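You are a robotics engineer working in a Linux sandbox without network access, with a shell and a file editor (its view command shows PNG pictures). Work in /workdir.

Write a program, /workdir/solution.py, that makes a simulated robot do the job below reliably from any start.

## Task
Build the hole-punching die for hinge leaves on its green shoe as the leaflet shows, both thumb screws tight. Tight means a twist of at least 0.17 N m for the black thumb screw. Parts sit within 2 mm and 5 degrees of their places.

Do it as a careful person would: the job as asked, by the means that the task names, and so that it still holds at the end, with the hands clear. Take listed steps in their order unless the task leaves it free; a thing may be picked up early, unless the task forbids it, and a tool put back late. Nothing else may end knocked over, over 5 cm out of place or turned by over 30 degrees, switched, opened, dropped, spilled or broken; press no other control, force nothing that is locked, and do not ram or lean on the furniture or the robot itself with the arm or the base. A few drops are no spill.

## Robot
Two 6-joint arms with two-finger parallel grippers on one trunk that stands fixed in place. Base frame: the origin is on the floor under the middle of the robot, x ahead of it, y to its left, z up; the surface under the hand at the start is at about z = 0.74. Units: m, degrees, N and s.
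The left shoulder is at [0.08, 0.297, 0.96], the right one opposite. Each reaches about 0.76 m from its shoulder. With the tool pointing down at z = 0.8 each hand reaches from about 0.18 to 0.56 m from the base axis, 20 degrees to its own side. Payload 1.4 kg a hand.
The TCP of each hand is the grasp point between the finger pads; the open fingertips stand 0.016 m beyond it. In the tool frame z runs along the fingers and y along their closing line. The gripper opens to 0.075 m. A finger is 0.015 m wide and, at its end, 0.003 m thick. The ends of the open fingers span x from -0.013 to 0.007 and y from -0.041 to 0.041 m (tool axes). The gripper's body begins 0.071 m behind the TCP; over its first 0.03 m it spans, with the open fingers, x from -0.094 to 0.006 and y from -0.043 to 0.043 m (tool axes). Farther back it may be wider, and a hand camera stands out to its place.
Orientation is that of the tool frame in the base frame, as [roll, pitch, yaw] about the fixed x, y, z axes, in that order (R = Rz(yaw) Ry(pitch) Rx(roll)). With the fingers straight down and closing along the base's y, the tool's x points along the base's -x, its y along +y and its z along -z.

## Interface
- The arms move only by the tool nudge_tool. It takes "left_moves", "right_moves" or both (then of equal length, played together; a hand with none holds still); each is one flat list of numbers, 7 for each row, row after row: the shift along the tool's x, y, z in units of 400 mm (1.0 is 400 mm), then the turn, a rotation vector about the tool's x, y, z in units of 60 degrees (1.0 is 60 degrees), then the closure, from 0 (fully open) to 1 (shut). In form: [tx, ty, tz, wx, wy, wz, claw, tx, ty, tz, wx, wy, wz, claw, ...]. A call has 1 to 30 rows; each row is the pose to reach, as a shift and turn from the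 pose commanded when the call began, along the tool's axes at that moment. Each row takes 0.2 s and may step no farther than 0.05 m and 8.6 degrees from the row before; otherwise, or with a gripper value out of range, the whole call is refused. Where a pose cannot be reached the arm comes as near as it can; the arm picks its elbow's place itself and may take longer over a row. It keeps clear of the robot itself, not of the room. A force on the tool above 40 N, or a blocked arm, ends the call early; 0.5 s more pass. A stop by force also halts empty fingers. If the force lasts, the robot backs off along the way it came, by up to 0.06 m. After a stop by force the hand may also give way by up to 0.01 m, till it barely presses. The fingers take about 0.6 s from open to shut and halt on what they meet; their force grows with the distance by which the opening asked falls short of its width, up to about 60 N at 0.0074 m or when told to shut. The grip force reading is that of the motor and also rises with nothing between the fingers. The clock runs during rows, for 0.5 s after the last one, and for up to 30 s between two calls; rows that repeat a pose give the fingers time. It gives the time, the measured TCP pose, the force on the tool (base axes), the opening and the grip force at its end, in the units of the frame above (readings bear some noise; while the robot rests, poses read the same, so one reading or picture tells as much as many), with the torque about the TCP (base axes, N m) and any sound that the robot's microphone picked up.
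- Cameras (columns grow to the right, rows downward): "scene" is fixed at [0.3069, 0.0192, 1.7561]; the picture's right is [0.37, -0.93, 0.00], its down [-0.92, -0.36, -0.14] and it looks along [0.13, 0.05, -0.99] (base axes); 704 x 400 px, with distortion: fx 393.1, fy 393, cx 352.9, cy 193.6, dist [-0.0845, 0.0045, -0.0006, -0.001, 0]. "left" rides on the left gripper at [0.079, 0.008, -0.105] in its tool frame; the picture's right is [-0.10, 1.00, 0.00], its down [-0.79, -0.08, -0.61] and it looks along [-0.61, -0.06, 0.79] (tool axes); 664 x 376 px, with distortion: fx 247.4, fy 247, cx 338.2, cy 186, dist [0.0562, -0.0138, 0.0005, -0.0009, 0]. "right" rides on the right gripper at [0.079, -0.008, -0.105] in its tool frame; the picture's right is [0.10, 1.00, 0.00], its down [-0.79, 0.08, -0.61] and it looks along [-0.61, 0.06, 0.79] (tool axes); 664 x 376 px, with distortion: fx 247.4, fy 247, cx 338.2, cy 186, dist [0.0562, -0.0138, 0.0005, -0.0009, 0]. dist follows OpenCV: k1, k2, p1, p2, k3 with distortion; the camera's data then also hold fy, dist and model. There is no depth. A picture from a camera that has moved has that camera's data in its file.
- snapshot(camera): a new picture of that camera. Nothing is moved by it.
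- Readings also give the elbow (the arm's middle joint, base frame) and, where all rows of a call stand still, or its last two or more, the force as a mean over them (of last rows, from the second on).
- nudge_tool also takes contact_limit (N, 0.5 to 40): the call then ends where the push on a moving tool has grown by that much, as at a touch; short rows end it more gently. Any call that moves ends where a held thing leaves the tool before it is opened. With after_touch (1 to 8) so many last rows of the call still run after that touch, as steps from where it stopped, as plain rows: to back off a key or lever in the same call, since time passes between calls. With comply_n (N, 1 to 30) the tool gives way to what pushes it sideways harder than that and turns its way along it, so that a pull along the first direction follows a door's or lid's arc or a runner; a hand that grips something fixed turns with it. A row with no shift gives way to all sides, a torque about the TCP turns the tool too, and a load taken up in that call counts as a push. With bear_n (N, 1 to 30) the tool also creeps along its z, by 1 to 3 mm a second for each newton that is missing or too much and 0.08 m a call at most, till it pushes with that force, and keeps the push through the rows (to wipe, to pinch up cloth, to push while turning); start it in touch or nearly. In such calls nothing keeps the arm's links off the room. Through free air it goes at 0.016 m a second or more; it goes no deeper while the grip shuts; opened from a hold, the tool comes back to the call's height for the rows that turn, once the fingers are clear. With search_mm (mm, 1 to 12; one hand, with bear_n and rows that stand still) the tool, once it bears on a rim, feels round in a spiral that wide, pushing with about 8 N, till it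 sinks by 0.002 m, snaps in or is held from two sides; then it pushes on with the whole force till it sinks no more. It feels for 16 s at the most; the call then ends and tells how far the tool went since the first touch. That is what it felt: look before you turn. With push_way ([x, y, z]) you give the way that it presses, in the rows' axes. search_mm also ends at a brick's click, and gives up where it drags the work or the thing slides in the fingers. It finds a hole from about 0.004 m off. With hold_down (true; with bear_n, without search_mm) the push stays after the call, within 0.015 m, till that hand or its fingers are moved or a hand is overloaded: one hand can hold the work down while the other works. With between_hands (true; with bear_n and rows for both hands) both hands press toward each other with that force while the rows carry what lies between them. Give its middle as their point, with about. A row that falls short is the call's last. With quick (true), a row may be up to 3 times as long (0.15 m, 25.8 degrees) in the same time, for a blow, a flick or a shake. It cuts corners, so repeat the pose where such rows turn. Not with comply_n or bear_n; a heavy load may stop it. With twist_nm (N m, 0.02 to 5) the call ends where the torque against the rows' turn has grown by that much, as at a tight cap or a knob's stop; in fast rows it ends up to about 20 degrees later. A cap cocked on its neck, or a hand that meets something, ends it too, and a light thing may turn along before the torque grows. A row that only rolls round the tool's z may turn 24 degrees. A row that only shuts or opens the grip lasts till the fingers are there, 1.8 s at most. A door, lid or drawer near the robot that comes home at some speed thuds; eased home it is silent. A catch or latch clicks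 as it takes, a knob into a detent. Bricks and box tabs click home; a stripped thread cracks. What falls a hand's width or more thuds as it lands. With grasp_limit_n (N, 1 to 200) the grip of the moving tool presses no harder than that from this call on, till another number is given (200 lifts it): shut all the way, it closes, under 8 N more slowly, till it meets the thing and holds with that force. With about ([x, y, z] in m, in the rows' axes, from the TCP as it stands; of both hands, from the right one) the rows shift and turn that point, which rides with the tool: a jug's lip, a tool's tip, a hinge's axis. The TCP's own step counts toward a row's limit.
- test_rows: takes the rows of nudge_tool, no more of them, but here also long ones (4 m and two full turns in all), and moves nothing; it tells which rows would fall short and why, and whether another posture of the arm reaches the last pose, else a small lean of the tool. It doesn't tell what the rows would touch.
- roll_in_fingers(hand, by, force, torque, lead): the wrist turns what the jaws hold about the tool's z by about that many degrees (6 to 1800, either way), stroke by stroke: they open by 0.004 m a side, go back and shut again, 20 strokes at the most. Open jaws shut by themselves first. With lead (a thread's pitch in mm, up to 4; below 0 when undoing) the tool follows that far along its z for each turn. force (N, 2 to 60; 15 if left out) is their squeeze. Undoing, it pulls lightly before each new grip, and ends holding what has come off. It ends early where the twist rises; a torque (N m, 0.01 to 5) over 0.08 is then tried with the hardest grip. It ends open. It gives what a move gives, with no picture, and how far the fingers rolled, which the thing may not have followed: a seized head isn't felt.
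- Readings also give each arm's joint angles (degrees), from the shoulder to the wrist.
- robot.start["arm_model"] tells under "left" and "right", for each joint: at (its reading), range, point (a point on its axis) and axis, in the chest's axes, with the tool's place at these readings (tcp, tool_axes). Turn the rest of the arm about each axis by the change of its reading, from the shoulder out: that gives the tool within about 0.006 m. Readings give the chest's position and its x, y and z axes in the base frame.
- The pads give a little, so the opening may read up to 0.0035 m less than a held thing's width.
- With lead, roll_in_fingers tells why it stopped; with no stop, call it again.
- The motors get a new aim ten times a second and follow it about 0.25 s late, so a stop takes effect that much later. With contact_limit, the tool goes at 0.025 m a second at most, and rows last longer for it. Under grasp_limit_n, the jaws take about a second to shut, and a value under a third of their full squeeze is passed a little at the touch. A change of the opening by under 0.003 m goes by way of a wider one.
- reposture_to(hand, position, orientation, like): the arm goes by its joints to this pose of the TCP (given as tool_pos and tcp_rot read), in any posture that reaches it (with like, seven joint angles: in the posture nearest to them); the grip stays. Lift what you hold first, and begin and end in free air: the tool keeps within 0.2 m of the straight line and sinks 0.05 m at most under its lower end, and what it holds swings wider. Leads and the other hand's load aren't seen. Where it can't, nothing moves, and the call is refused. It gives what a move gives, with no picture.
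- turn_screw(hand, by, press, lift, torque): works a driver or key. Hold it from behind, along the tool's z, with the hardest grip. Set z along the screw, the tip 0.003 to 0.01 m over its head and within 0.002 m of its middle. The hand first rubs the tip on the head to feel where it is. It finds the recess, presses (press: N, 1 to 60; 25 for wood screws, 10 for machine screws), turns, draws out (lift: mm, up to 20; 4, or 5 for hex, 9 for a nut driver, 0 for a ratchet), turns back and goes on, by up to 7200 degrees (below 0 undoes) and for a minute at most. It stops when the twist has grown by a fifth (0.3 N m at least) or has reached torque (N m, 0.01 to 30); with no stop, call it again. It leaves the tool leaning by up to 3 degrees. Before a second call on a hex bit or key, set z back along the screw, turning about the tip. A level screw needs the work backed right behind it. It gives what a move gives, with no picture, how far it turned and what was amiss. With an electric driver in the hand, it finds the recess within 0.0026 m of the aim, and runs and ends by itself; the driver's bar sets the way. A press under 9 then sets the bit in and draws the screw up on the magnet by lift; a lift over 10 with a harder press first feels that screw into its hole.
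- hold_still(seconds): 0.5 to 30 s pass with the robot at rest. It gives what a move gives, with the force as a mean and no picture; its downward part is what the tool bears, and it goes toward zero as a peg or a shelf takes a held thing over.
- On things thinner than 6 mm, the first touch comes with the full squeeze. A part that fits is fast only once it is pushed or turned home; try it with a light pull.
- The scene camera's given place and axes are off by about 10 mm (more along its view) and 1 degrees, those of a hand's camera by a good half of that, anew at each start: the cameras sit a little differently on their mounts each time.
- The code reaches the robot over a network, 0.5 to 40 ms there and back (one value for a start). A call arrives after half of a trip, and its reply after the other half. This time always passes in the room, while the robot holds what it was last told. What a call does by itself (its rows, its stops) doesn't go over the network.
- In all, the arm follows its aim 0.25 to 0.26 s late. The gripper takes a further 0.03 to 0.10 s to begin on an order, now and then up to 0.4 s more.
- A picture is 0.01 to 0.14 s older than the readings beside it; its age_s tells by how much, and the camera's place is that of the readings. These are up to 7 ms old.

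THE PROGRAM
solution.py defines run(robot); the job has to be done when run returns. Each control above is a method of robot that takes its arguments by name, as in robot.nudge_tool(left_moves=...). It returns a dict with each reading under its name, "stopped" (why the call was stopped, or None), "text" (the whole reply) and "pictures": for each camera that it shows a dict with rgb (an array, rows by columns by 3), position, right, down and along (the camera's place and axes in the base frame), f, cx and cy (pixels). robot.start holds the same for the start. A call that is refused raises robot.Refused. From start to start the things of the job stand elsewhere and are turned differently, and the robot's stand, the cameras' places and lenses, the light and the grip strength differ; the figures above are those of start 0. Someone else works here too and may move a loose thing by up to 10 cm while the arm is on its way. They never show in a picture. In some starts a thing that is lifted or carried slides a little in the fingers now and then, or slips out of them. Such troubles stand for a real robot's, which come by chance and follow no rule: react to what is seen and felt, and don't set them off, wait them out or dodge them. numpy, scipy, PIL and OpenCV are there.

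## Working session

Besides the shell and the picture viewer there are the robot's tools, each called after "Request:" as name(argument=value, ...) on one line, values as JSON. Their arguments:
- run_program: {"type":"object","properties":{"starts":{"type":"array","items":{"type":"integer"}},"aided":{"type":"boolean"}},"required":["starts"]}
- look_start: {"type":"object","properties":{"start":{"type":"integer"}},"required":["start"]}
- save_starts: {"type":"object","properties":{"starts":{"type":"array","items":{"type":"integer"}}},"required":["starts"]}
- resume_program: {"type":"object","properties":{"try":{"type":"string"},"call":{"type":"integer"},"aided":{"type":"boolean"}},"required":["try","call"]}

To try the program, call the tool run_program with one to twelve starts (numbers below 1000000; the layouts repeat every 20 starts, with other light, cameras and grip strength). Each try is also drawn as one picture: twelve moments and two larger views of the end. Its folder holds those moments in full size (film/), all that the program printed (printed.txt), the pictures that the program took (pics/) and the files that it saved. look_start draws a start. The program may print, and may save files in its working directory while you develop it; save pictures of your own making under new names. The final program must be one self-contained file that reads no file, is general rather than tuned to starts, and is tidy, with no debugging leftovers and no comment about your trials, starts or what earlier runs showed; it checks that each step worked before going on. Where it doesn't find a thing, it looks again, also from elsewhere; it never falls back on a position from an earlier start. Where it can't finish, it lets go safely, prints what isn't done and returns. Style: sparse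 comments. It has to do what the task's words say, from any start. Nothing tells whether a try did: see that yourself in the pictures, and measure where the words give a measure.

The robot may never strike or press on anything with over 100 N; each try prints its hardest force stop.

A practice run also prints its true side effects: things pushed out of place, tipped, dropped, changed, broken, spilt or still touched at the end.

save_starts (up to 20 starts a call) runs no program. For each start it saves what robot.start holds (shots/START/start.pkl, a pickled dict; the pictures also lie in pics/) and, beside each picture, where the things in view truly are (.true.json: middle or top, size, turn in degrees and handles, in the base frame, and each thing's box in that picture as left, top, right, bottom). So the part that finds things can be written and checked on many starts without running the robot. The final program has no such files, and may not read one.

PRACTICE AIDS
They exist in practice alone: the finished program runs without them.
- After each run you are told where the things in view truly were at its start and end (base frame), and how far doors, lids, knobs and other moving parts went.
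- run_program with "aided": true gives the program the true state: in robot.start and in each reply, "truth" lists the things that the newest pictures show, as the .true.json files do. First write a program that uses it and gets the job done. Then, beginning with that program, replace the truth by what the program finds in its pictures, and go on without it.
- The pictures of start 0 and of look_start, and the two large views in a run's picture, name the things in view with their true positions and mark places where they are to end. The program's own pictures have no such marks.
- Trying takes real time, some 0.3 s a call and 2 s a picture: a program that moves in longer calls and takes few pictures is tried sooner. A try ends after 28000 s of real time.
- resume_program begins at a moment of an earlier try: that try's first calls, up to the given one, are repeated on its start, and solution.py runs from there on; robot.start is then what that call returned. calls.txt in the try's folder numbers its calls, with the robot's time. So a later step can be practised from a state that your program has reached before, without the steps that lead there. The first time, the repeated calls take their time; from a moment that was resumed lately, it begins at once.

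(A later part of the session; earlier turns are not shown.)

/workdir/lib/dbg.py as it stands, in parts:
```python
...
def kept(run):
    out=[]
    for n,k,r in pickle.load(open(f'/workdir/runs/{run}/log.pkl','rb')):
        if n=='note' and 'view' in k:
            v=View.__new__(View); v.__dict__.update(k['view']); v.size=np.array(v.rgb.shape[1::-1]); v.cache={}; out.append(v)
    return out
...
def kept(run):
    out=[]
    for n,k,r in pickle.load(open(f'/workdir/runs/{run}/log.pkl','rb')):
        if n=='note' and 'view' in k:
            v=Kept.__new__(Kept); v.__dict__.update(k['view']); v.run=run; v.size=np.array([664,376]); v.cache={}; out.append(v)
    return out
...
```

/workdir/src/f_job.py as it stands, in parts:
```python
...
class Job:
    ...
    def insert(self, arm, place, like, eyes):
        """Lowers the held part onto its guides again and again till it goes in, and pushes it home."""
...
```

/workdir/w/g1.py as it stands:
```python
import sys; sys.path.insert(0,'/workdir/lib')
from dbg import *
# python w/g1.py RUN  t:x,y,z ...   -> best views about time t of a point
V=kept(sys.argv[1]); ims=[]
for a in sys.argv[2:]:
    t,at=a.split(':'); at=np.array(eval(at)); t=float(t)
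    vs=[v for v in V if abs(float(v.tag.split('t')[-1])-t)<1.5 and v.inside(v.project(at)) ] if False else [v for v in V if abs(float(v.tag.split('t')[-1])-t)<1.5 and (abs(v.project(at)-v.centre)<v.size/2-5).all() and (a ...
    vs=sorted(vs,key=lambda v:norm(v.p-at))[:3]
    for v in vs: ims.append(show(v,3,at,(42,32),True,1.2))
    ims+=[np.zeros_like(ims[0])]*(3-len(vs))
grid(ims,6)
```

View /workdir/w/a.png

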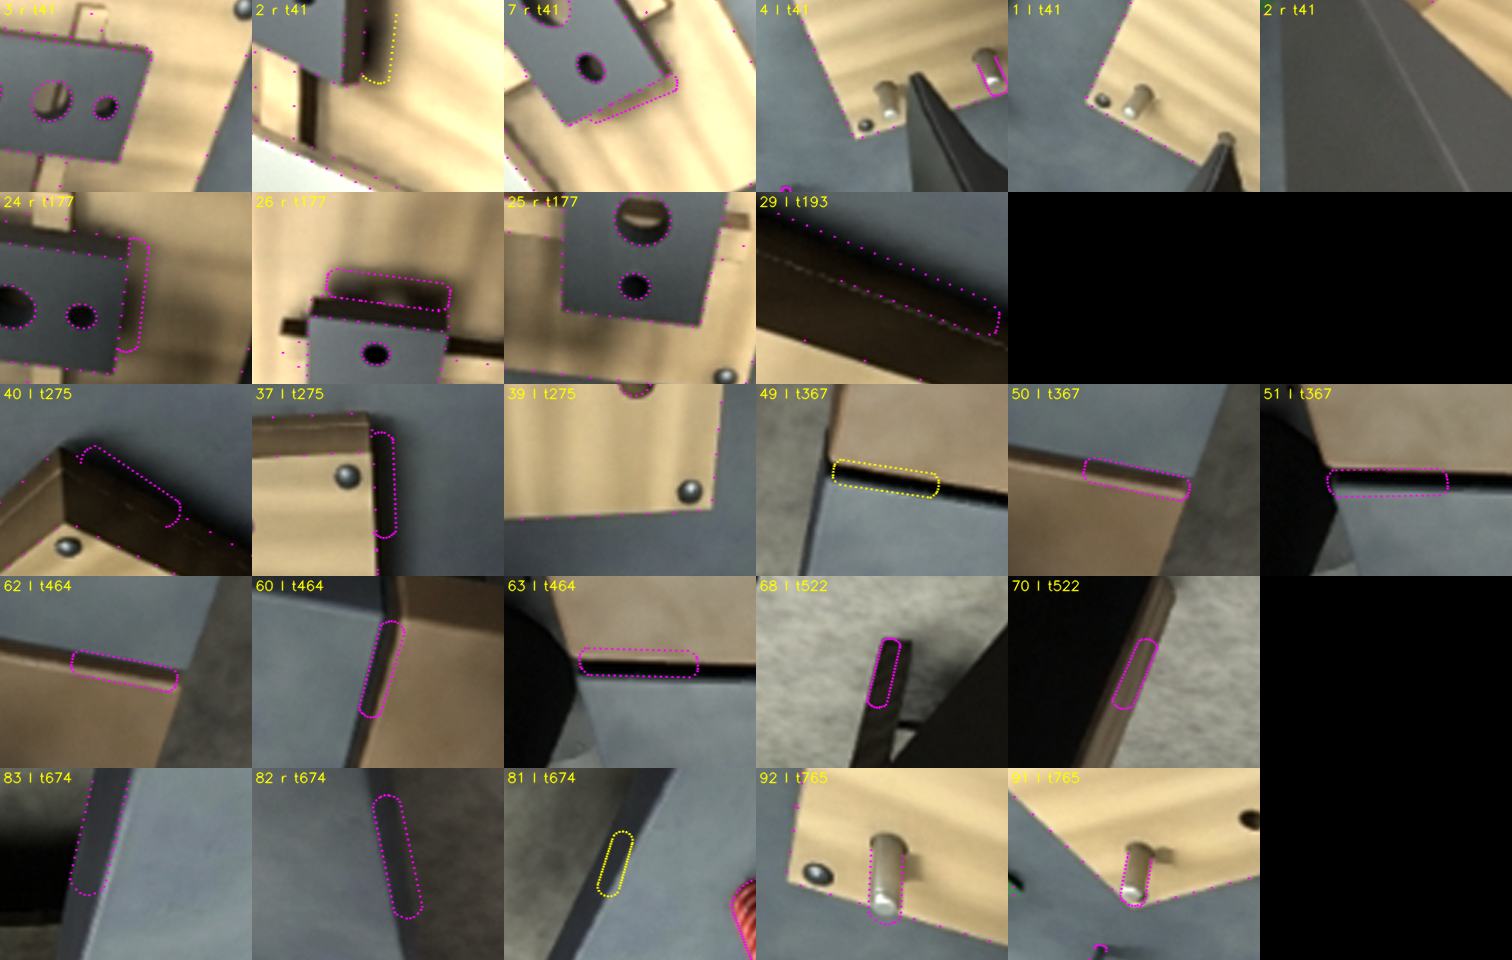

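```bash
cd /workdir; awk '$1>=1060' runs/029_start44/out.txt | grep -v checkpoint | head -40 | cut -c1-200; echo ======; awk '$1>=985' runs/029_start57/out.txt | grep -v checkpoint | cut -c1-170 | head -90; grep "found punch " runs/029_start57/out.txt | head -20 | cut -c1-120
```

```text
1062    landed [ 0.1  1.5 -0.0] 0.04 aim [ 0.0  0.0  0.0] trim [ 0.2  0.7  0.0]
1064    pressed [ 1.6  0.5 -0.0] -0.35 [-0.1  0.6  8.2]
1065    look [0.63 0.59] foot [49.6 -0.1 72.2] axis [37.8 -0.1] sd [0.2 0.2 0.3]
1065    seen [ 2.1  2.7 -0.0] 0.33
1068    landed [ 0.1  0.0 -0.0] 1.79 aim [-0.1  0.0 -0.0] trim [ 0.1  0.1  0.0]
1070    pressed [-0.2 -0.3 -0.0] 13.94 [ 1.8 -0.3  1.5]
1073    pushed [ 2.4  0.5  0.9] [ 2.9 -2.5  7.7]
1077    look [0.63 0.56] pillar [ 0.561 -0.024  0.745] lean 0.7
1077    left at [-0.7  0.2  0.4] 0.67
1077 TAKE pillar [0.601 0.199 0.749] lean 0.2 arm 0 cost 6.37 2.24 tilt 52.37
1082    look [0.76] pillar [0.601 0.199 0.749] lean 0.2
1085    lower [ 0.0  0.8  0.4]
1085    look [0.78] pillar [0.602 0.199 0.749] lean 0.2
1087    grip 11.30
1089 TROUBLE stopped in row 7 (left hand): the held thing left the tool; the commanded pose is now the measured one
1089 TROUBLE the pillar is not where it should be
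1089 SEEK [pillar] [ 0.607  0.198  0.750]
1111  found pillar [0.52  0.22  0.764] lean 91.2 0.75 [0.59 0.68 0.70]
1134 TROUBLE it cannot be reached
1152 TROUBLE it cannot be reached
1170 TROUBLE it cannot be reached
1188 TROUBLE it cannot be reached
1206 TROUBLE it cannot be reached
1224 TROUBLE it cannot be reached
1242 TROUBLE it cannot be reached
1260 TROUBLE it cannot be reached
Stopped: it cannot be reached. Not done: the pillar at -72 mm, the spring at 72 mm, the spring at -72 mm, the punch plate at 0 mm, the punch at 0 mm, the punch at 26 mm, the punch at -26 mm, the top p
TRUTH pi(0,0,0) do(0,0,0) sp(-183,48,-22) pi(-8,231,-21,t90) do(0,0,0,t2) sp(-225,-38,-22) diP(-1,-1,0) bu(-1,-1,0) pu(97,98,-46) bu(0,-1,0) pu(-142,276,-46) bu(0,-1,0) pu(-64,8,-46) puP(-18,-274,-50)
END t=1271 cpu=274 real=1657 mem=268
======
 985    grip 42.00
 986    look [0.69] foot [ 3.8  0.1 15.6] axis [45.3  0. ] sd [0.1 0.1 0.2]
 986  PUT cost 2.32 True foot [ 3.8  0.1 15.6] axis [45.3  0. ] sd [0.1 0.1 0.2]
 996    look [0.73 0.61] foot [ 3.9  0.1 15.5] axis [45.4 -0.2] sd [0.1 0.1 0.2]
1000    landed [-2.1 -2.0  0.1] 1.15 aim [ 0.0  0.0  0.0] trim [ 0.1  0.6  0.2]
1003    landed [-1.2 -0.7 -0.4] 1.14 aim [ 0.0  0.0  0.0] trim [ 1.0  1.4  0.1]
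1004    pressed [-0.8 -0.2 -0.3] 1.24 [-1.4 -0.8  4.3]
1006    look [0.72 0.63] foot [ 3.9  0.2 15.5] axis [45.3 -0.2] sd [0.1 0.1 0.2]
1006    seen [ 1.4 -1.5 -0.6] 0.29
1010    landed [ 0.2  1.1 -0.2] 1.72 aim [ 0.0  0.1 -0.1] trim [ 1.5  1.7  0.3]
1011    pressed [-0.8  1.1 -0.1] 6.23 [-2.0 -1.0  2.2]
1015    pushed [-0.0  2.1 -1.5] [ 0.2 -0.4 11.5]
1019    look [0.74 0.71] punch plate [0.504 0.078 0.808] lean 0.6
1019    left at [ 0.4  2.0 -0.4] 0.64
1019 TAKE punch [0.632 0.254 0.74 ] lean 0.4 arm 0 cost 4.83 0.74 tilt 30.15
1031    look [0.26] punch [0.631 0.254 0.74 ] lean 0.3
1031 TROUBLE the punch is not where it should be
1031 SEEK [punch] [ 0.631  0.254  0.750]
1050  found punch [0.514 0.251 0.769] lean 88.1 0.37 [0 0 0.30]
1050 SEEK [punch] [ 0.660  0.420  0.740]
1064  found punch [0.584 0.515 0.746] lean 91.1 0.38 [0 0.24]
1064 SEEK [punch] [ 0.660  0.210  0.740]
1076  found punch [0.632 0.255 0.739] lean 1.0 0.41 [0.35 0.50]
1076 TAKE punch [0.629 0.367 0.74 ] lean 0.2 arm 0 cost 5.48 0.83 tilt 30.12
1087    look [0.42] punch [0.629 0.366 0.74 ] lean 0.1
1091    lower [-1.5 -0.3 -1.8]
1091    look [0.30] punch [0.629 0.366 0.74 ] lean 0.1
1092    grip 10.60
1094    look [0.43] foot [19.9 -0.1 43.2] axis [31.4 -0.1] sd [0.6 0.2 0.8]
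1094  PUT cost 1.29 True foot [19.9 -0.1 43.2] axis [31.4 -0.1] sd [0.6 0.2 0.8]
1105    look [0.57 0.58] foot [20.2  0.  43. ] axis [30.5 -0. ] sd [0.3 0.2 0.3]
1108    landed [ 0.8  0.3  0.0] 0.81 aim [ 0.0  0.0  0.0] trim [-0.6  0.3  0.0]
1110    pressed [ 2.3 -0.5  0.0] 0.67 [ 0.5 -0.5  8.1]
1111    look [0.52 0.49] foot [20.   0.  43.2] axis [29.9 -0. ] sd [0.3 0.2 0.3]
1111    seen [ 2.7  2.2  0.0] 0.08
1114    landed [ 0.1  0.8  0.0] 3.51 aim [-0.0  0.0 -0.0] trim [-0.9  0.2  0.0]
1116    pressed [ 0.2 -0.4  0.0] 10.36 [ 1.3 -0.8  2.7]
1120    pushed [ 2.1 -1.5  1.7] [-0.1  0.6 14.6]
1124    look [0.48 0.56] punch [0.504 0.077 0.785] lean 0.6
1124    left at [ 1.0  1.4  0.2] 0.63
1124 TAKE punch [0.632 0.254 0.739] lean 0.2 arm 0 cost 5.34 0.75 tilt 30.19
1129    look [0.29] punch [0.631 0.255 0.739] lean 0.1
1129 TROUBLE the punch is not where it should be
1129 SEEK [punch] [ 0.631  0.255  0.750]
1148  found punch [0.512 0.251 0.769] lean 88.8 0.38 [0 0 0.32]
1148 SEEK [punch] [ 0.660  0.420  0.740]
1164  found punch [0.603 0.522 0.74 ] lean 85.1 0.32 [0 0.26]
1164 SEEK [punch] [ 0.660  0.210  0.740]
1176  found punch [0.691 0.044 0.75 ] lean 95.0 0.33 [0.40 0.43]
1176 SEEK [punch] [ 0.694  0.065  0.750]
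1203  found punch [ 0.599 -0.078  0.748] lean 90.6 0.32 [0 0.17 0.35]
1203 SEEK [punch] [ 0.619 -0.083  0.750]
1241 SEEK [punch] [ 0.660  0.000  0.740]
1270  found punch [ 0.511 -0.084  0.748] lean 96.2 0.39 [0 0.37]
1270 SEEK [punch] [ 0.532 -0.084  0.750]
1306  found punch [ 0.46  -0.047  0.738] lean 8.8 0.21 [0.02 0.10 0.35]
1306 SEEK [punch] [ 0.460 -0.050  0.750]
1357  found punch [ 0.587 -0.093  0.747] lean 90.5 0.30 [0.21 0.36 0.38]
1357 SEEK [punch] [ 0.607 -0.093  0.750]
1395 SEEK [punch] [ 0.660 -0.210  0.740]
1409  found punch [ 0.713 -0.15   0.751] lean 95.8 0.37 [0.58 0.59]
1409 TAKE punch [ 0.591 -0.332  0.743] lean 85.3 arm 1 cost 26.18 0.11 tilt 10.35
1424    look [0.02] punch [ 0.591 -0.332  0.743] lean 85.3
1424 TROUBLE the punch is not where it should be
1424 SEEK [punch] [ 0.570 -0.330  0.750]
1443 SEEK [punch] [ 0.660  0.420  0.740]
1460  found punch [0.581 0.478 0.741] lean 10.4 0.29 [0.02 0.24]
1460 SEEK [punch] [ 0.660  0.210  0.740]
1472  found punch [0.52  0.127 0.818] lean 6.6 0.23 [0.04 0.15]
1472 SEEK [punch] [ 0.660  0.000  0.740]
1493  found punch [ 0.565 -0.091  0.745] lean 86.1 0.37 [0 0.41]
1493 SEEK [punch] [ 0.544 -0.088  0.750]
1529  found punch [0.511 0.025 0.824] lean 83.8 0.35 [0.06 0.21 0.29]
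1529 SEEK [punch] [ 0.660 -0.210  0.740]
1543  found punch [ 0.706 -0.075  0.75 ] lean 93.7 0.42 [0.52 0.58]
1592 TROUBLE it cannot be reached
1632 TROUBLE it cannot be reached
1672 TROUBLE it cannot be reached
1712 TROUBLE it cannot be reached
1712 SEEK [punch] [ 0.714 -0.097  0.750]
1733  found punch [ 0.718 -0.184  0.749] lean 93.6 0.34 [0.33 0.41 0.47]
1733 SEEK [punch] [ 0.720 -0.163  0.750]
1757  found punch [ 0.71  -0.077  0.747] lean 91.2 0.43 [0.43 0.62 0.73]
1804 TROUBLE it cannot be reached
1804 SEEK [punch] [ 0.721 -0.130  0.750]
1832  found punch [ 0.707 -0.049  0.748] lean 91.4 0.39 [0.40 0.44 0.56]
1880 TROUBLE it cannot be reached
1930 TROUBLE it cannot be reached
1930 SEEK [punch] [ 0.713 -0.097  0.750]
1962  found punch [ 0.707 -0.016  0.741] lean 85.8 0.37 [0.49 0.50 0.63]
  41  found punch plate [ 0.514 -0.185  0.757] lean 0.3 0.52 [0.76 0.78 0.82]
  41  found punch [0.632 0.368 0.74 ] lean 6.7 0.27 [0 0 0.50]
  41  found punch [0.633 0.253 0.74 ] lean 2.9 0.22 [0 0 0.40]
 124  found punch [0.633 0.255 0.739] lean 1.3 0.42 [0.50 0.52 0.55]
 124  found punch [0.737 0.298 0.738] lean 2.2 0.26 [0.29 0.40 0.40]
 152  found punch [0.682 0.205 0.74 ] lean 89.8 0.37 [0.26 0.27 0.29]
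 169  found punch [0.592 0.51  0.751] lean 94.5 0.38 [0 0.25]
 181  found punch [0.68  0.149 0.749] lean 88.9 0.28 [0.31 0.38]
 205  found punch [0.556 0.156 0.779] lean 170.7 0.27 [0 0.06 0.21]
 235  found punch [ 0.521 -0.089  0.743] lean 85.6 0.34 [0 0.24]
 247  found punch [ 0.59  -0.329  0.745] lean 90.0 0.38 [0 0.49]
1050  found punch [0.514 0.251 0.769] lean 88.1 0.37 [0 0 0.30]
1064  found punch [0.584 0.515 0.746] lean 91.1 0.38 [0 0.24]
1076  found punch [0.632 0.255 0.739] lean 1.0 0.41 [0.35 0.50]
1148  found punch [0.512 0.251 0.769] lean 88.8 0.38 [0 0 0.32]
1164  found punch [0.603 0.522 0.74 ] lean 85.1 0.32 [0 0.26]
1176  found punch [0.691 0.044 0.75 ] lean 95.0 0.33 [0.40 0.43]
1203  found punch [ 0.599 -0.078  0.748] lean 90.6 0.32 [0 0.17 0.35]
1270  found punch [ 0.511 -0.084  0.748] lean 96.2 0.39 [0 0.37]
1306  found punch [ 0.46  -0.047  0.738] lean 8.8 0.21 [0.02 0.10 0.35]
```

```bash
cd /workdir; python w/g1.py 029_start57 41:.632,.253,.76 124:.632,.253,.76 124:.737,.298,.76 1031:.632,.253,.76 1076:.632,.253,.76 1087:.63,.366,.76 1129:.632,.253,.76 1050:.632,.253,.76 1148:.632,.253,.76 1164:.737,.298,.76
```

```text
(no output)
```

View /workdir/w/a.png

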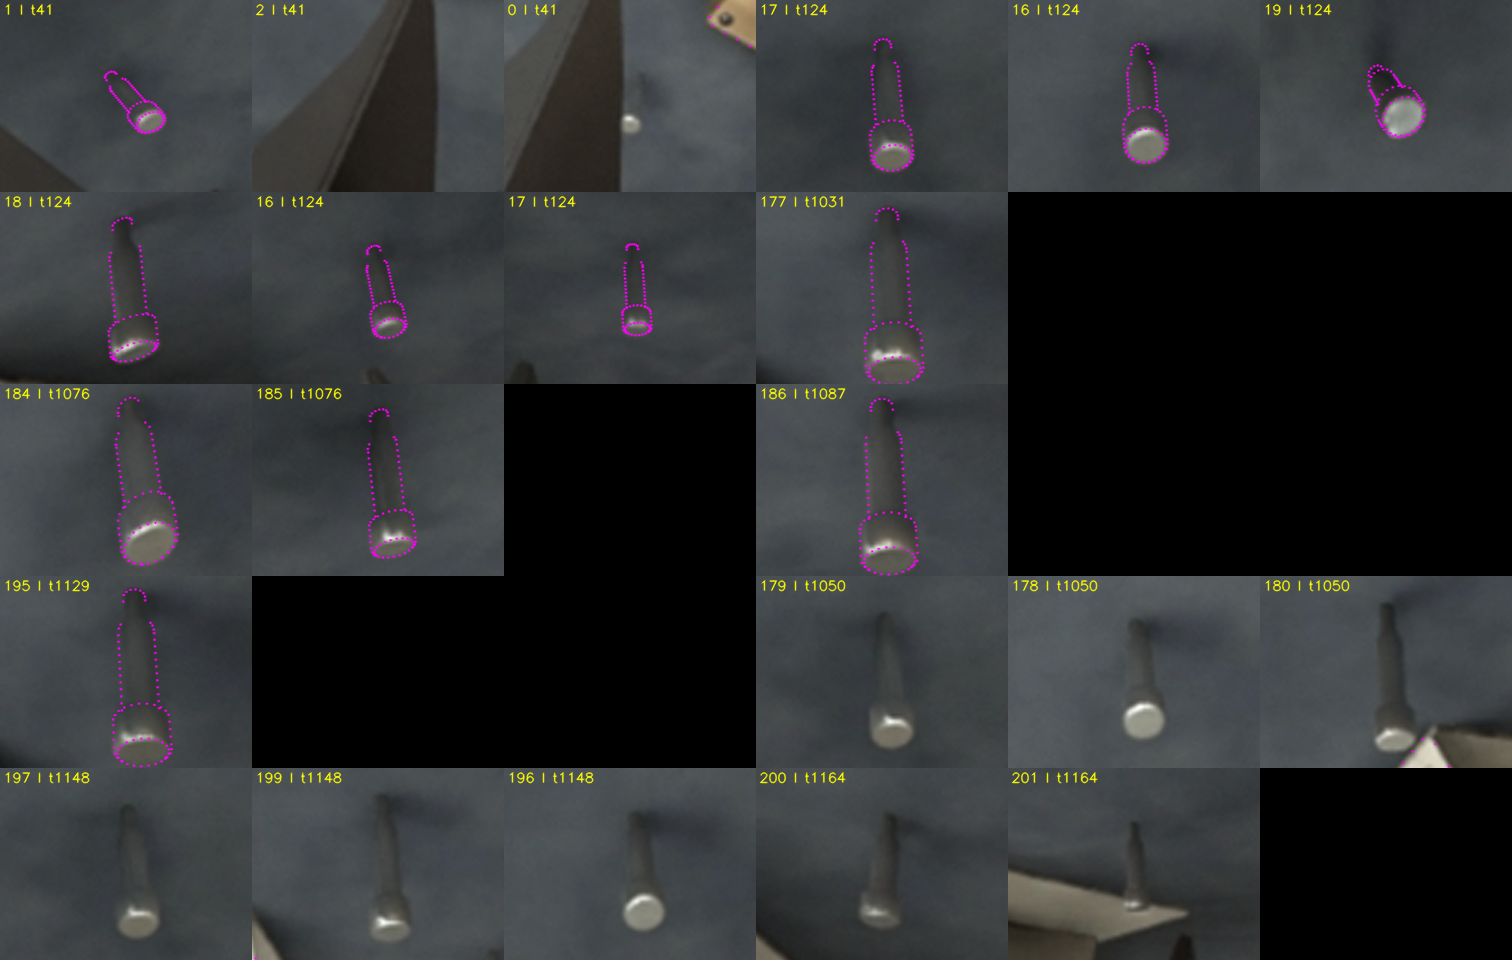

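```bash
cd /workdir; grep -n "punch" runs/029_start41/out.txt | grep -v "plate" | head -8 | cut -c1-150; awk '$1>=690 && $1<=1137' runs/029_start41/out.txt | cut -c1-150 | head -70; grep TRUTH runs/029_start41/out.txt
```

```text
19:  42  found punch [0.517 0.237 0.743] lean 86.7 0.59 [0.46 0.56 0.57]
20:  42  found punch [0.543 0.035 0.746] lean 5.5 0.30 [0.35 0.60 0.61]
22:  42  found punch [0.319 0.396 0.742] lean 4.1 0.29 [0.36 0.42 0.50]
227: 657 TAKE punch [0.319 0.396 0.74 ] lean 0.1 arm 0 cost 3.89 0.18 tilt 14.91
228: 664    look [0.38] punch [0.321 0.395 0.74 ] lean 0.2
230: 668    look [0.29] punch [0.322 0.395 0.74 ] lean 0.1
242: 710    look [0.41 0.38] punch [0.496 0.071 0.785] lean 0.9
244:[checkpoint punch at 0 mm: call 404 t=709.6 cpu=133]
 691    look [0.42 0.64] foot [14.1 -0.3 44.8] axis [13.6 -0.4] sd [0.3 0.2 0.3]
 695    landed [ 0.7  0.1 -0.0] 0.70 aim [ 0.0  0.0  0.0] trim [-0.8 -0.0  0.0]
 696    pressed [ 1.5 -0.4 -0.0] 1.07 [-1.6  0.9  6.0]
 697    look [0.48 0.34] foot [14.1 -0.2 45.2] axis [13.8 -0.4] sd [0.3 0.2 0.3]
 697    seen [ 2.1  1.7 -0.0] 0.24
 701    landed [ 0.2  0.7 -0.0] 1.80 aim [ 0.0  0.0  0.0] trim [-1.1 -0.1  0.0]
 702    pressed [-0.1 -0.7 -0.0] 15.48 [-1.5  0.7  0.9]
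 706    pushed [ 3.5 -1.6  3.9] [ 2.9 -1.7  7.2]
 710    look [0.41 0.38] punch [0.496 0.071 0.785] lean 0.9
 710    left at [ 1.4 -1.0 -0.0] 0.92
 710 TAKE punch [0.54  0.036 0.745] lean 0.7 arm 0 cost 5.28 0.96 tilt 22.00
 723    look [-1.00] punch [0.54  0.036 0.745] lean 0.7
 723 TROUBLE the punch is not where it should be
 723 SEEK [punch] [ 0.541  0.037  0.750]
 755  found punch [0.54  0.036 0.744] lean 1.6 0.35 [0.58 0.64 0.70]
 755 TAKE punch [0.54  0.036 0.745] lean 0.0 arm 0 cost 6.58 1.10 tilt 22.48
 776    look [-1.00] punch [0.54  0.036 0.745] lean 0.0
 776 TROUBLE the punch is not where it should be
 776 SEEK [punch] [ 0.540  0.036  0.750]
 809  found punch [0.476 0.195 0.825] lean 97.3 0.38 [0 0.22 0.24]
 809 SEEK [punch] [ 0.660  0.420  0.740]
 828  found punch [0.574 0.505 0.749] lean 95.0 0.36 [0 0.27]
 828 SEEK [punch] [ 0.660  0.210  0.740]
 841  found punch [0.656 0.143 0.739] lean 88.9 0.40 [0.22 0.35]
 841 SEEK [punch] [ 0.675  0.152  0.750]
 862  found punch [0.541 0.182 0.749] lean 82.2 0.28 [0 0.01 0.29]
 862 SEEK [punch] [ 0.660  0.000  0.740]
 886  found punch [ 0.54  -0.026  0.771] lean 96.5 0.42 [0 0.29]
 886 SEEK [punch] [ 0.660 -0.210  0.740]
 899  found punch [ 0.746 -0.255  0.744] lean 83.7 0.33 [0.33 0.36]
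 899 SEEK [punch] [ 0.739 -0.236  0.750]
 920  found punch [ 0.715 -0.149  0.749] lean 93.9 0.31 [0.33 0.42 0.46]
 920 SEEK [punch] [ 0.722 -0.168  0.750]
 943  found punch [ 0.735 -0.213  0.748] lean 92.7 0.33 [0.51 0.52 0.53]
 943 TAKE punch [0.517 0.238 0.743] lean 85.2 arm 0 cost 27.43 0.18 tilt 12.36
 961    look [0.63] punch [0.517 0.238 0.743] lean 85.2
 965    lower [ 1.8  1.3  2.1]
 968    lower [ 0.6  0.3  0.1]
 968    look [0.68] punch [0.517 0.238 0.743] lean 85.2
 970    grip 10.60
 972    look [0.58] foot [36.8 -0.2  8.1] axis [ 100.  -179.4] sd [0.6 0.2 1.3]
 972  PUT cost 22.13 [ 0.286  0.306  0.743] foot [36.8 -0.2  8.1] axis [ 100.  -179.4] sd [0.6 0.2 1.3]
 990    look [0.65 0.41] foot [35.4 -0.2  8. ] axis [ 101.9 -179.9] sd [0.3 0.2 0.6]
 998    look [0.72 0.31] punch [0.285 0.307 0.743] lean 87.5
 998 TAKE punch [0.285 0.307 0.743] lean 85.0 arm 0 cost 26.73 0.19 tilt 3.29
1008    look [0.32] punch [0.284 0.306 0.743] lean 85.0
1012    lower [ 0.1  0.6  0.3]
1012    look [0.66] punch [0.284 0.306 0.743] lean 85.1
1014    grip 10.70
1016    look [0.47] foot [36.7 -0.2 15.8] axis [84.8 -1. ] sd [0.6 0.2 1.7]
1016  PUT cost 21.47 [ 0.286  0.306  0.743] foot [36.7 -0.2 15.8] axis [84.8 -1. ] sd [0.6 0.2 1.7]
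1028    look [0.65 0.50] foot [36.5 -0.4 16. ] axis [85.7 -3.9] sd [0.3 0.2 0.7]
1036    look [0.34 0.54] punch [0.285 0.304 0.744] lean 86.6
1036 TAKE punch [0.285 0.304 0.743] lean 85.0 arm 0 cost 24.80 0.24 tilt 5.24
1045    look [0.42] punch [0.285 0.305 0.743] lean 85.1
1049    lower [-0.6  0.2 -0.1]
1049    look [0.65] punch [0.285 0.305 0.743] lean 85.1
1050    grip 10.60
1052    look [0.51] foot [33.5 -0.2 11.3] axis [  93.1 -179.3] sd [0.5 0.2 1.4]
1052  PUT cost 22.78 [ 0.260  0.020  0.743] foot [33.5 -0.2 11.3] axis [  93.1 -179.3] sd [0.5 0.2 1.4]
1080    look [0.83 0.28] foot [30.9 -0.  16.6] axis [  91.  -168.3] sd [0.3 0.2 0.8]
1088    look [0.52 0.57] punch [0.261 0.027 0.746] lean 85.3
1088 TAKE punch [0.261 0.027 0.743] lean 85.0 arm 1 cost 25.86 0.21 tilt 5.18
1105    look [0.65] punch [0.261 0.029 0.743] lean 85.1
1108    lower [ 0.7  0.1  0.4]
1108    look [0.47] punch [0.261 0.029 0.743] lean 85.0
1110    grip 10.90
1112    look [0.48] foot [-42.3   0.6  13.2] axis [-89.7  63.6] sd [0.7 0.2 0.8]
1112  PUT cost 23.51 [ 0.260  0.020  0.743] foot [-42.3   0.6  13.2] axis [-89.7  63.6] sd [0.7 0.2 0.8]
1128    look [0.69 0.48] foot [-41.5   0.7  12.6] axis [-89.3  48.1] sd [0.4 0.2 0.5]
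TRUTH pi(0,-1,0) do(0,0,0) sp(1,0,0) pi(0,-1,0) do(0,0,0,t2) sp(0,-1,0) diP(0,0,0) bu(-1,0,0) pu(1,-1,0) bu(0,0,0) pu(46,-9,-41) bu(-1,0,0) pu(-232,-50,-61,t85) puP(1,-1,0) toP(-143,-10,-79) sc(-118,38,-74)
```

```bash
cd /workdir; python w/g1.py 029_start44 1111:.56,.228,.77 1134:.56,.228,.77 1152:.56,.228,.77 1260:.56,.228,.77; python - <<'EOF'
import sys; sys.path.insert(0,'/workdir/lib')
from dbg import *
V=kept('029_start44')
for v in V:
    t=float(v.tag.split('t')[-1])
    if t>1100: print(v.tag,[(b[1].round(4),b[2][:,2].round(3)) for b in v.bodies if b[0] in('pillar',)][-1:],[b[1].round(4) for b in v.bodies if b[0]=='rack'],[round(d[1],2) for d in v.dots if d[0]=='pillar'])
EOF
grep -n -A22 "TAKE punch.*lean 8" runs/029_start58/out.txt | cut -c1-150 | head -50
```

```text
155 l t1111 [(array([0.52 , 0.22 , 0.764]), array([ 0.982, -0.186, -0.02 ]))] [array([0.55 , 0.186, 0.763])] [np.float64(0.51), np.float64(0.59)]
156 l t1111 [(array([0.52 , 0.22 , 0.764]), array([ 0.982, -0.186, -0.02 ]))] [array([0.55 , 0.186, 0.763])] [np.float64(0.7)]
157 l t1111 [(array([0.52 , 0.22 , 0.764]), array([ 0.982, -0.186, -0.02 ]))] [array([0.55 , 0.186, 0.763])] [np.float64(0.15)]
158 l t1111 [(array([0.52 , 0.22 , 0.764]), array([ 0.982, -0.186, -0.02 ]))] [array([0.55 , 0.186, 0.763])] [np.float64(0.68)]
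159 l t1134 [(array([0.521, 0.217, 0.765]), array([ 0.99 , -0.125, -0.063]))] [array([0.55 , 0.186, 0.763])] [np.float64(0.55), np.float64(0.65)]
160 l t1134 [(array([0.521, 0.217, 0.765]), array([ 0.99 , -0.125, -0.063]))] [array([0.55 , 0.186, 0.763])] [np.float64(0.61)]
161 l t1134 [(array([0.521, 0.217, 0.765]), array([ 0.99 , -0.125, -0.063]))] [array([0.55 , 0.186, 0.763])] [np.float64(0.23)]
162 l t1152 [(array([0.521, 0.217, 0.765]), array([ 0.989, -0.116, -0.089]))] [array([0.55 , 0.186, 0.763])] [np.float64(0.54), np.float64(0.53)]
163 l t1152 [(array([0.521, 0.217, 0.765]), array([ 0.989, -0.116, -0.089]))] [array([0.55 , 0.186, 0.763])] [np.float64(0.64)]
164 l t1152 [(array([0.521, 0.217, 0.765]), array([ 0.989, -0.116, -0.089]))] [array([0.55 , 0.186, 0.763])] [np.float64(0.28)]
165 l t1170 [(array([0.522, 0.217, 0.765]), array([ 0.991, -0.109, -0.074]))] [array([0.551, 0.186, 0.763])] [np.float64(0.57), np.float64(0.57)]
166 l t1170 [(array([0.522, 0.217, 0.765]), array([ 0.991, -0.109, -0.074]))] [array([0.551, 0.186, 0.763])] [np.float64(0.58)]
167 l t1170 [(array([0.522, 0.217, 0.765]), array([ 0.991, -0.109, -0.074]))] [array([0.551, 0.186, 0.763])] [np.float64(0.28)]
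168 l t1188 [(array([0.522, 0.217, 0.766]), array([ 0.987, -0.113, -0.114]))] [array([0.551, 0.186, 0.763])] [np.float64(0.57), np.float64(0.55)]
169 l t1188 [(array([0.522, 0.217, 0.766]), array([ 0.987, -0.113, -0.114]))] [array([0.551, 0.186, 0.763])] [np.float64(0.9)]
170 l t1188 [(array([0.522, 0.217, 0.766]), array([ 0.987, -0.113, -0.114]))] [array([0.551, 0.186, 0.763])] [np.float64(0.24)]
171 l t1206 [(array([0.522, 0.217, 0.766]), array([ 0.985, -0.092, -0.144]))] [array([0.551, 0.186, 0.763])] [np.float64(0.56), np.float64(0.56)]
172 l t1206 [(array([0.522, 0.217, 0.766]), array([ 0.985, -0.092, -0.144]))] [array([0.551, 0.186, 0.763])] [np.float64(0.88)]
173 l t1206 [(array([0.522, 0.217, 0.766]), array([ 0.985, -0.092, -0.144]))] [array([0.551, 0.186, 0.763])] [np.float64(0.27)]
174 l t1224 [(array([0.522, 0.216, 0.767]), array([ 0.985, -0.095, -0.147]))] [array([0.551, 0.186, 0.763])] [np.float64(0.57), np.float64(0.54)]
175 l t1224 [(array([0.522, 0.216, 0.767]), array([ 0.985, -0.095, -0.147]))] [array([0.551, 0.186, 0.763])] [np.float64(0.88)]
176 l t1224 [(array([0.522, 0.216, 0.767]), array([ 0.985, -0.095, -0.147]))] [array([0.551, 0.186, 0.763])] [np.float64(0.19)]
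177 l t1242 [(array([0.522, 0.216, 0.766]), array([ 0.984, -0.089, -0.152]))] [array([0.551, 0.186, 0.763])] [np.float64(0.55), np.float64(0.54)]
178 l t1242 [(array([0.522, 0.216, 0.766]), array([ 0.984, -0.089, -0.152]))] [array([0.551, 0.186, 0.763])] [np.float64(0.87)]
179 l t1242 [(array([0.522, 0.216, 0.766]), array([ 0.984, -0.089, -0.152]))] [array([0.551, 0.186, 0.763])] [np.float64(0.21)]
180 l t1260 [(array([0.522, 0.216, 0.767]), array([ 0.985, -0.096, -0.146]))] [array([0.551, 0.186, 0.763])] [np.float64(0.56), np.float64(0.54)]
181 l t1260 [(array([0.522, 0.216, 0.767]), array([ 0.985, -0.096, -0.146]))] [array([0.551, 0.186, 0.763])] [np.float64(0.87)]
182 l t1260 [(array([0.522, 0.216, 0.767]), array([ 0.985, -0.096, -0.146]))] [array([0.551, 0.186, 0.763])] [np.float64(0.17)]
334: 823 TAKE punch [0.429 0.112 0.743] lean 85.2 arm 0 cost 36.37 5.95 tilt 26.80
335- 833    look [0.73] punch [0.43  0.112 0.743] lean 85.2
336- 838    lower [ 1.3  1.0  0.7]
337- 838    look [0.54] punch [0.43  0.112 0.743] lean 85.2
338- 839    grip 10.60
339- 841    look [0.68] foot [-28.4  -0.1  31.7] axis [-60.4  -0.4] sd [0.6 0.2 0.8]
340- 841  PUT cost 26.15 [ 0.326  0.322  0.749] foot [-28.4  -0.1  31.7] axis [-60.4  -0.4] sd [0.6 0.2 0.8]
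341- 860    look [0.59 0.51] foot [-29.4   0.   35.5] axis [-58.   -0.4] sd [0.3 0.2 0.5]
342- 863    landed [-1.0 -2.2  0.0] 2.66 aim [ 0.0  0.0  0.0] trim [-0.7 -1.6  0.0]
343- 866    landed [-0.7 -1.1  0.0] 3.77 aim [ 0.0  0.0  0.0] trim [-0.3 -0.8  0.0]
344- 868    pressed [-1.3  0.0  0.0] 14.57 [-0.1 -0.6  2.9]
345- 871    pushed [-0.5  1.1 -1.1] [-3.0 -2.9 12.5]
346- 875    look [0.64 0.57] punch [0.324 0.323 0.747] lean 1.3
347- 875 TAKE punch [0.325 0.323 0.749] lean 1.1 arm 0 cost 5.40 0.04 tilt 6.52
348- 890    look [0.42] punch [0.324 0.322 0.749] lean 1.4
349- 893    lower [ 0.2  0.6  0.1]
350- 893    look [0.38] punch [0.324 0.322 0.749] lean 1.6
351- 895    grip 10.80
352- 897    look [0.62] foot [ 6.  -0.2 49.4] axis [ 4.8 -0.2] sd [0.5 0.2 0.7]
353- 897  PUT cost 1.90 True foot [ 6.  -0.2 49.4] axis [ 4.8 -0.2] sd [0.5 0.2 0.7]
354- 909    look [0.49 0.55] foot [ 6.6 -0.1 48.2] axis [ 4.9 -0.4] sd [0.3 0.2 0.5]
355- 911 TROUBLE the arm fell short
356- 912  PUT cost 9.85 True foot [ 6.6 -0.1 48.2] axis [ 4.9 -0.4] sd [0.3 0.2 0.5]
```

View /workdir/w/a.png

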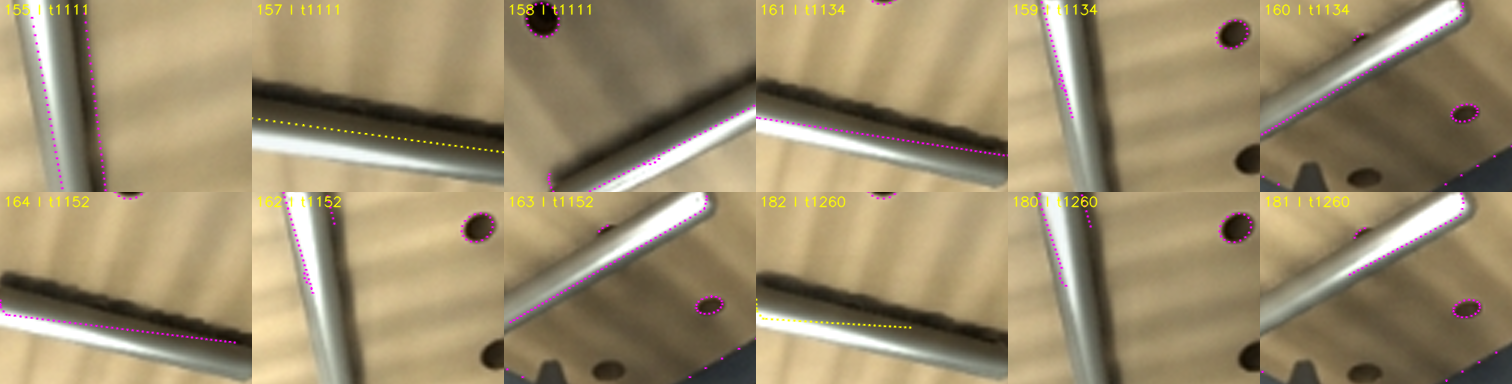

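```bash
cd /workdir; awk '$1>=1340 && $1<=1440' runs/029_start47/out.txt | cut -c1-150 | head -24; echo =====; grep -n "found\|TAKE top\|PUT\|TROUBLE" runs/029_start59/out.txt | awk '{t=$2+0; if (t<0) t=0; print}' | cut -c1-130 | sed -n '1,200p' | awk 'NR<=22 || /TROUBLE|top plate|TAKE/' ; awk '$1>=1415 && $1<=1445' runs/029_start59/out.txt | cut -c1-150;  awk '$1>=2105 && $1<=2135' runs/029_start59/out.txt | cut -c1-150; awk '$1>=2330 && $1<=2440' runs/029_start59/out.txt | cut -c1-150 | head -12
```

```text
1342    look [0.62] screw [0.285 0.058 0.741] lean 0.8
1345    lower [ 0.3  0.6  0.7]
1345    look [0.59] screw [0.285 0.058 0.741] lean 0.8
1347    grip 23.70
1349    look [0.64] foot [-2.9 -0.5 43.6] axis [ 7.3 -0.6] sd [0.4 0.2 0.5]
1349  PUT cost 0.05 True foot [-2.9 -0.5 43.6] axis [ 7.3 -0.6] sd [0.4 0.2 0.5]
1362    look [0.63 0.52] foot [-1.1 -0.4 41.3] axis [ 7.6 -0.5] sd [0.2 0.1 0.3]
1365    landed [-1.1 -0.2  0.0] 3.96 aim [ 0.0  0.0  0.0] trim [-0.5 -1.0 -0.3]
1367    pressed [-1.1 -0.1  0.0] 14.65 [ 0.7 -0.3  1.8]
1370    pushed [ 0.897 -0.837  0.751] [ 2.9 -1.5  7.7]
1374    look [0.63 0.68] screw [0.46  0.073 0.818] lean 1.0
1374    left at [ 0.0 -0.4 -0.4] 0.97
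1374 TAKE screw [0.508 0.111 0.745] lean 0.0 arm 0 cost 2.74 0.44 tilt 14.98
1380    look [-1.00] screw [0.508 0.111 0.745] lean 0.0
1380 TROUBLE the screw is not where it should be
1380 SEEK [screw] [ 0.508  0.110  0.750]
1412  found screw [0.508 0.111 0.745] lean 0.9 0.47 [0.57 0.60 0.69]
1412 TAKE screw [0.508 0.111 0.745] lean 0.0 arm 0 cost 3.30 0.35 tilt 15.01
1426    look [0.54] screw [0.508 0.11  0.745] lean 0.1
1430    lower [ 0.9  1.2 -0.1]
1430    look [-1.00] screw [0.508 0.11  0.745] lean 0.1
1432    grip 23.70
1434    look [0.52] foot [10.5  0.  40.7] axis [14.5  0.1] sd [0.4 0.2 0.5]
1434  PUT cost 0.76 True foot [10.5  0.  40.7] axis [14.5  0.1] sd [0.4 0.2 0.5]
=====
7:  42  found die plate [ 0.365 -0.202  0.758] lean 0.2 0.64 [0.82 0.83 0.93]
8:  42  found punch plate [ 0.437 -0.193  0.757] lean 0.7 0.63 [0.76 0.80 0.82]
9:  42  found top plate [ 0.554 -0.185  0.758] lean 2.3 0.62 [0.82 0.87 0.88]
10:  42  found pillar [0.472 0.37  0.747] lean 0.5 0.41 [0.55 0.55 0.62]
11:  42  found pillar [0.472 0.432 0.748] lean 1.3 0.36 [0 0.57 0.59]
12:  42  found dowel [0.472 0.274 0.747] lean 1.6 0.31 [0.48 0.54 0.67]
13:  42  found dowel [0.471 0.317 0.748] lean 5.1 0.27 [0.48 0.50 0.59]
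14:  42  found spring [0.541 0.146 0.74 ] lean 2.9 0.68 [0.76 0.78 0.79]
15:  42  found spring [0.328 0.362 0.743] lean 3.6 0.62 [0.62 0.79 0.80]
16:  42  found bush [0.526 0.2   0.739] lean 3.3 0.57 [0.76 0.78 0.80]
17:  42  found bush [ 0.506 -0.045  0.74 ] lean 4.1 0.53 [0.84 0.87 0.88]
18:  42  found punch [0.276 0.1   0.741] lean 1.1 0.47 [0.68 0.70 0.70]
19:  42  found punch [0.402 0.244 0.74 ] lean 1.9 0.43 [0.48 0.62 0.68]
20:  42  found screw [0.267 0.239 0.742] lean 4.5 0.41 [0.53 0.62 0.74]
21:  42  found screw [0.28  0.187 0.741] lean 2.4 0.40 [0.50 0.59 0.75]
22:  42  found punch [0.282 0.196 0.781] lean 175.8 0.38 [0.30 0.43 0.49]
36: 267  found bush [ 0.337 -0.139  0.748] lean 3.3 0.24 [0 0.25]
48: 315  PUT cost 0.00 True foot [ 0.4  0.  37. ] axis [0.3 0. ] sd [5.5 0.3 3.2]
116: 430 TROUBLE the dowel does not go in
117: 430  PUT cost 8.06 True foot [ 4.9 -0.8 38.9] axis [ 8.2 -0.2] sd [0.4 0.2 0.5]
177: 529 TROUBLE the dowel does not go in
178: 529  PUT cost 12.04 [ 0.420  0.430  0.749] foot [ 1.5 -0.4 39.3] axis [1.8 0.9] sd [0.3 0.2 0.5]
245: 677 TROUBLE the dowel does not go in
458:1392 TAKE top plate [ 0.554 -0.186  0.758] lean 2.0 arm 1 cost 12.76 0.90 tilt 7.73
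467:1441 TROUBLE stopped in row 7 (right hand): the held thing left the tool; the commanded pose is now the measured one
468:1441 TROUBLE the top plate is not where it should be
470:1463  found top plate [ 0.561 -0.182  0.757] lean 7.5 0.79 [0.86 0.86 0.88]
486:1679 TAKE top plate [ 0.561 -0.182  0.757] lean 7.5 arm 1 cost 14.88 1.61 tilt 10.39
624:2126 TROUBLE a pose is out of reach
709:2367 TROUBLE it cannot be reached
729:2467 TAKE top plate [ 0.28  -0.062  0.741] lean 0.4 arm 0 cost 2.59 1.40 tilt 0.43
1420    look [0.87] top plate [ 0.554 -0.186  0.758] lean 2.0
1424    lower [-0.8 -2.2 -2.3]
1428    lower [-0.1 -2.1  1.6]
1431    lower [-0.9  0.2 -3.5]
1434    lower [ 1.0 -0.8  2.0]
1437    lower [-0.1  1.6  0.3]
1437    look [0.75] top plate [ 0.554 -0.186  0.758] lean 2.0
1439    grip 41.90
1441 TROUBLE stopped in row 7 (right hand): the held thing left the tool; the commanded pose is now the measured one
1441 TROUBLE the top plate is not where it should be
1441 SEEK [bush top plate] [ 0.561 -0.185  0.750]
2106    landed [-1.4  0.9  0.1] 4.28 aim [ 0.0 -0.1 -0.0] trim [ 1.0  1.6  0.2]
2107    pressed [-1.6  1.2  0.2] 6.49 [-0.1 -0.4  1.4]
2111    pushed [  1.1   2.8  17.0] [-0.0 -1.4 18.0]
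2112    look [0.76 0.73] foot [-3.7  0.1 18.9] axis [17.9 -0.3] sd [0.1 0.1 0.2]
2112    seen [-1.7 -3.7 -0.1] 14.55
2116    landed [ 1.7  2.3  0.2] 0.77 aim [ 0.0 -0.1 -0.0] trim [ 1.5  1.2  0.1]
2119    landed [ 1.7  0.0  0.0] 9.27 aim [ 0.0 -0.1 -0.0] trim [ 0.9  0.2 -0.0]
2121    pressed [ 1.6  0.4 -0.0] 10.17 [ 2.8  1.7  4.5]
2125    pushed [ 1.6 -0.8 14.6] [ 1.2 -0.1  8.5]
2126    look [0.77 0.61] foot [-4.7  0.1 19.2] axis [10.4 -0.2] sd [0.1 0.1 0.2]
2126    seen [ 3.0 -1.5 -0.9] 11.54
2126 TROUBLE a pose is out of reach
2126  PUT cost 18.53 [ 0.372 -0.198  0.758] foot [-4.7  0.1 19.2] axis [10.4 -0.2] sd [0.1 0.1 0.2]
2332    look [0.43 0.63] foot [-3.6 -0.  49.2] axis [ 0.4 -0.1] sd [0.3 0.2 0.4]
2336    landed [-1.0  0.3  0.0] 2.74 aim [ 0.0  0.0  0.0] trim [-2.6  0.4  0.0]
2337    pressed [-2.0 -1.1  0.0] 12.75 [-1.0  0.3  1.5]
2341    pushed [-0.8 -2.2 -0.7] [ 2.7 -2.1 14.4]
2345    look [0.56 0.40] punch [0.443 0.098 0.784] lean 0.4
2345    left at [ 1.4 -0.8 -1.4] 0.36
2367 TROUBLE it cannot be reached
2367 SEEK [punch] [ 0.283  0.195  0.750]
2397 SEEK [punch] [ 0.660  0.420  0.740]
2415  found punch [0.57  0.313 0.74 ] lean 2.7 0.46 [0 0.62]
2415 TAKE punch [0.57  0.313 0.74 ] lean 0.1 arm 0 cost 4.65 0.47 tilt 14.98
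2423    look [0.47] punch [0.57  0.311 0.74 ] lean 0.3
```

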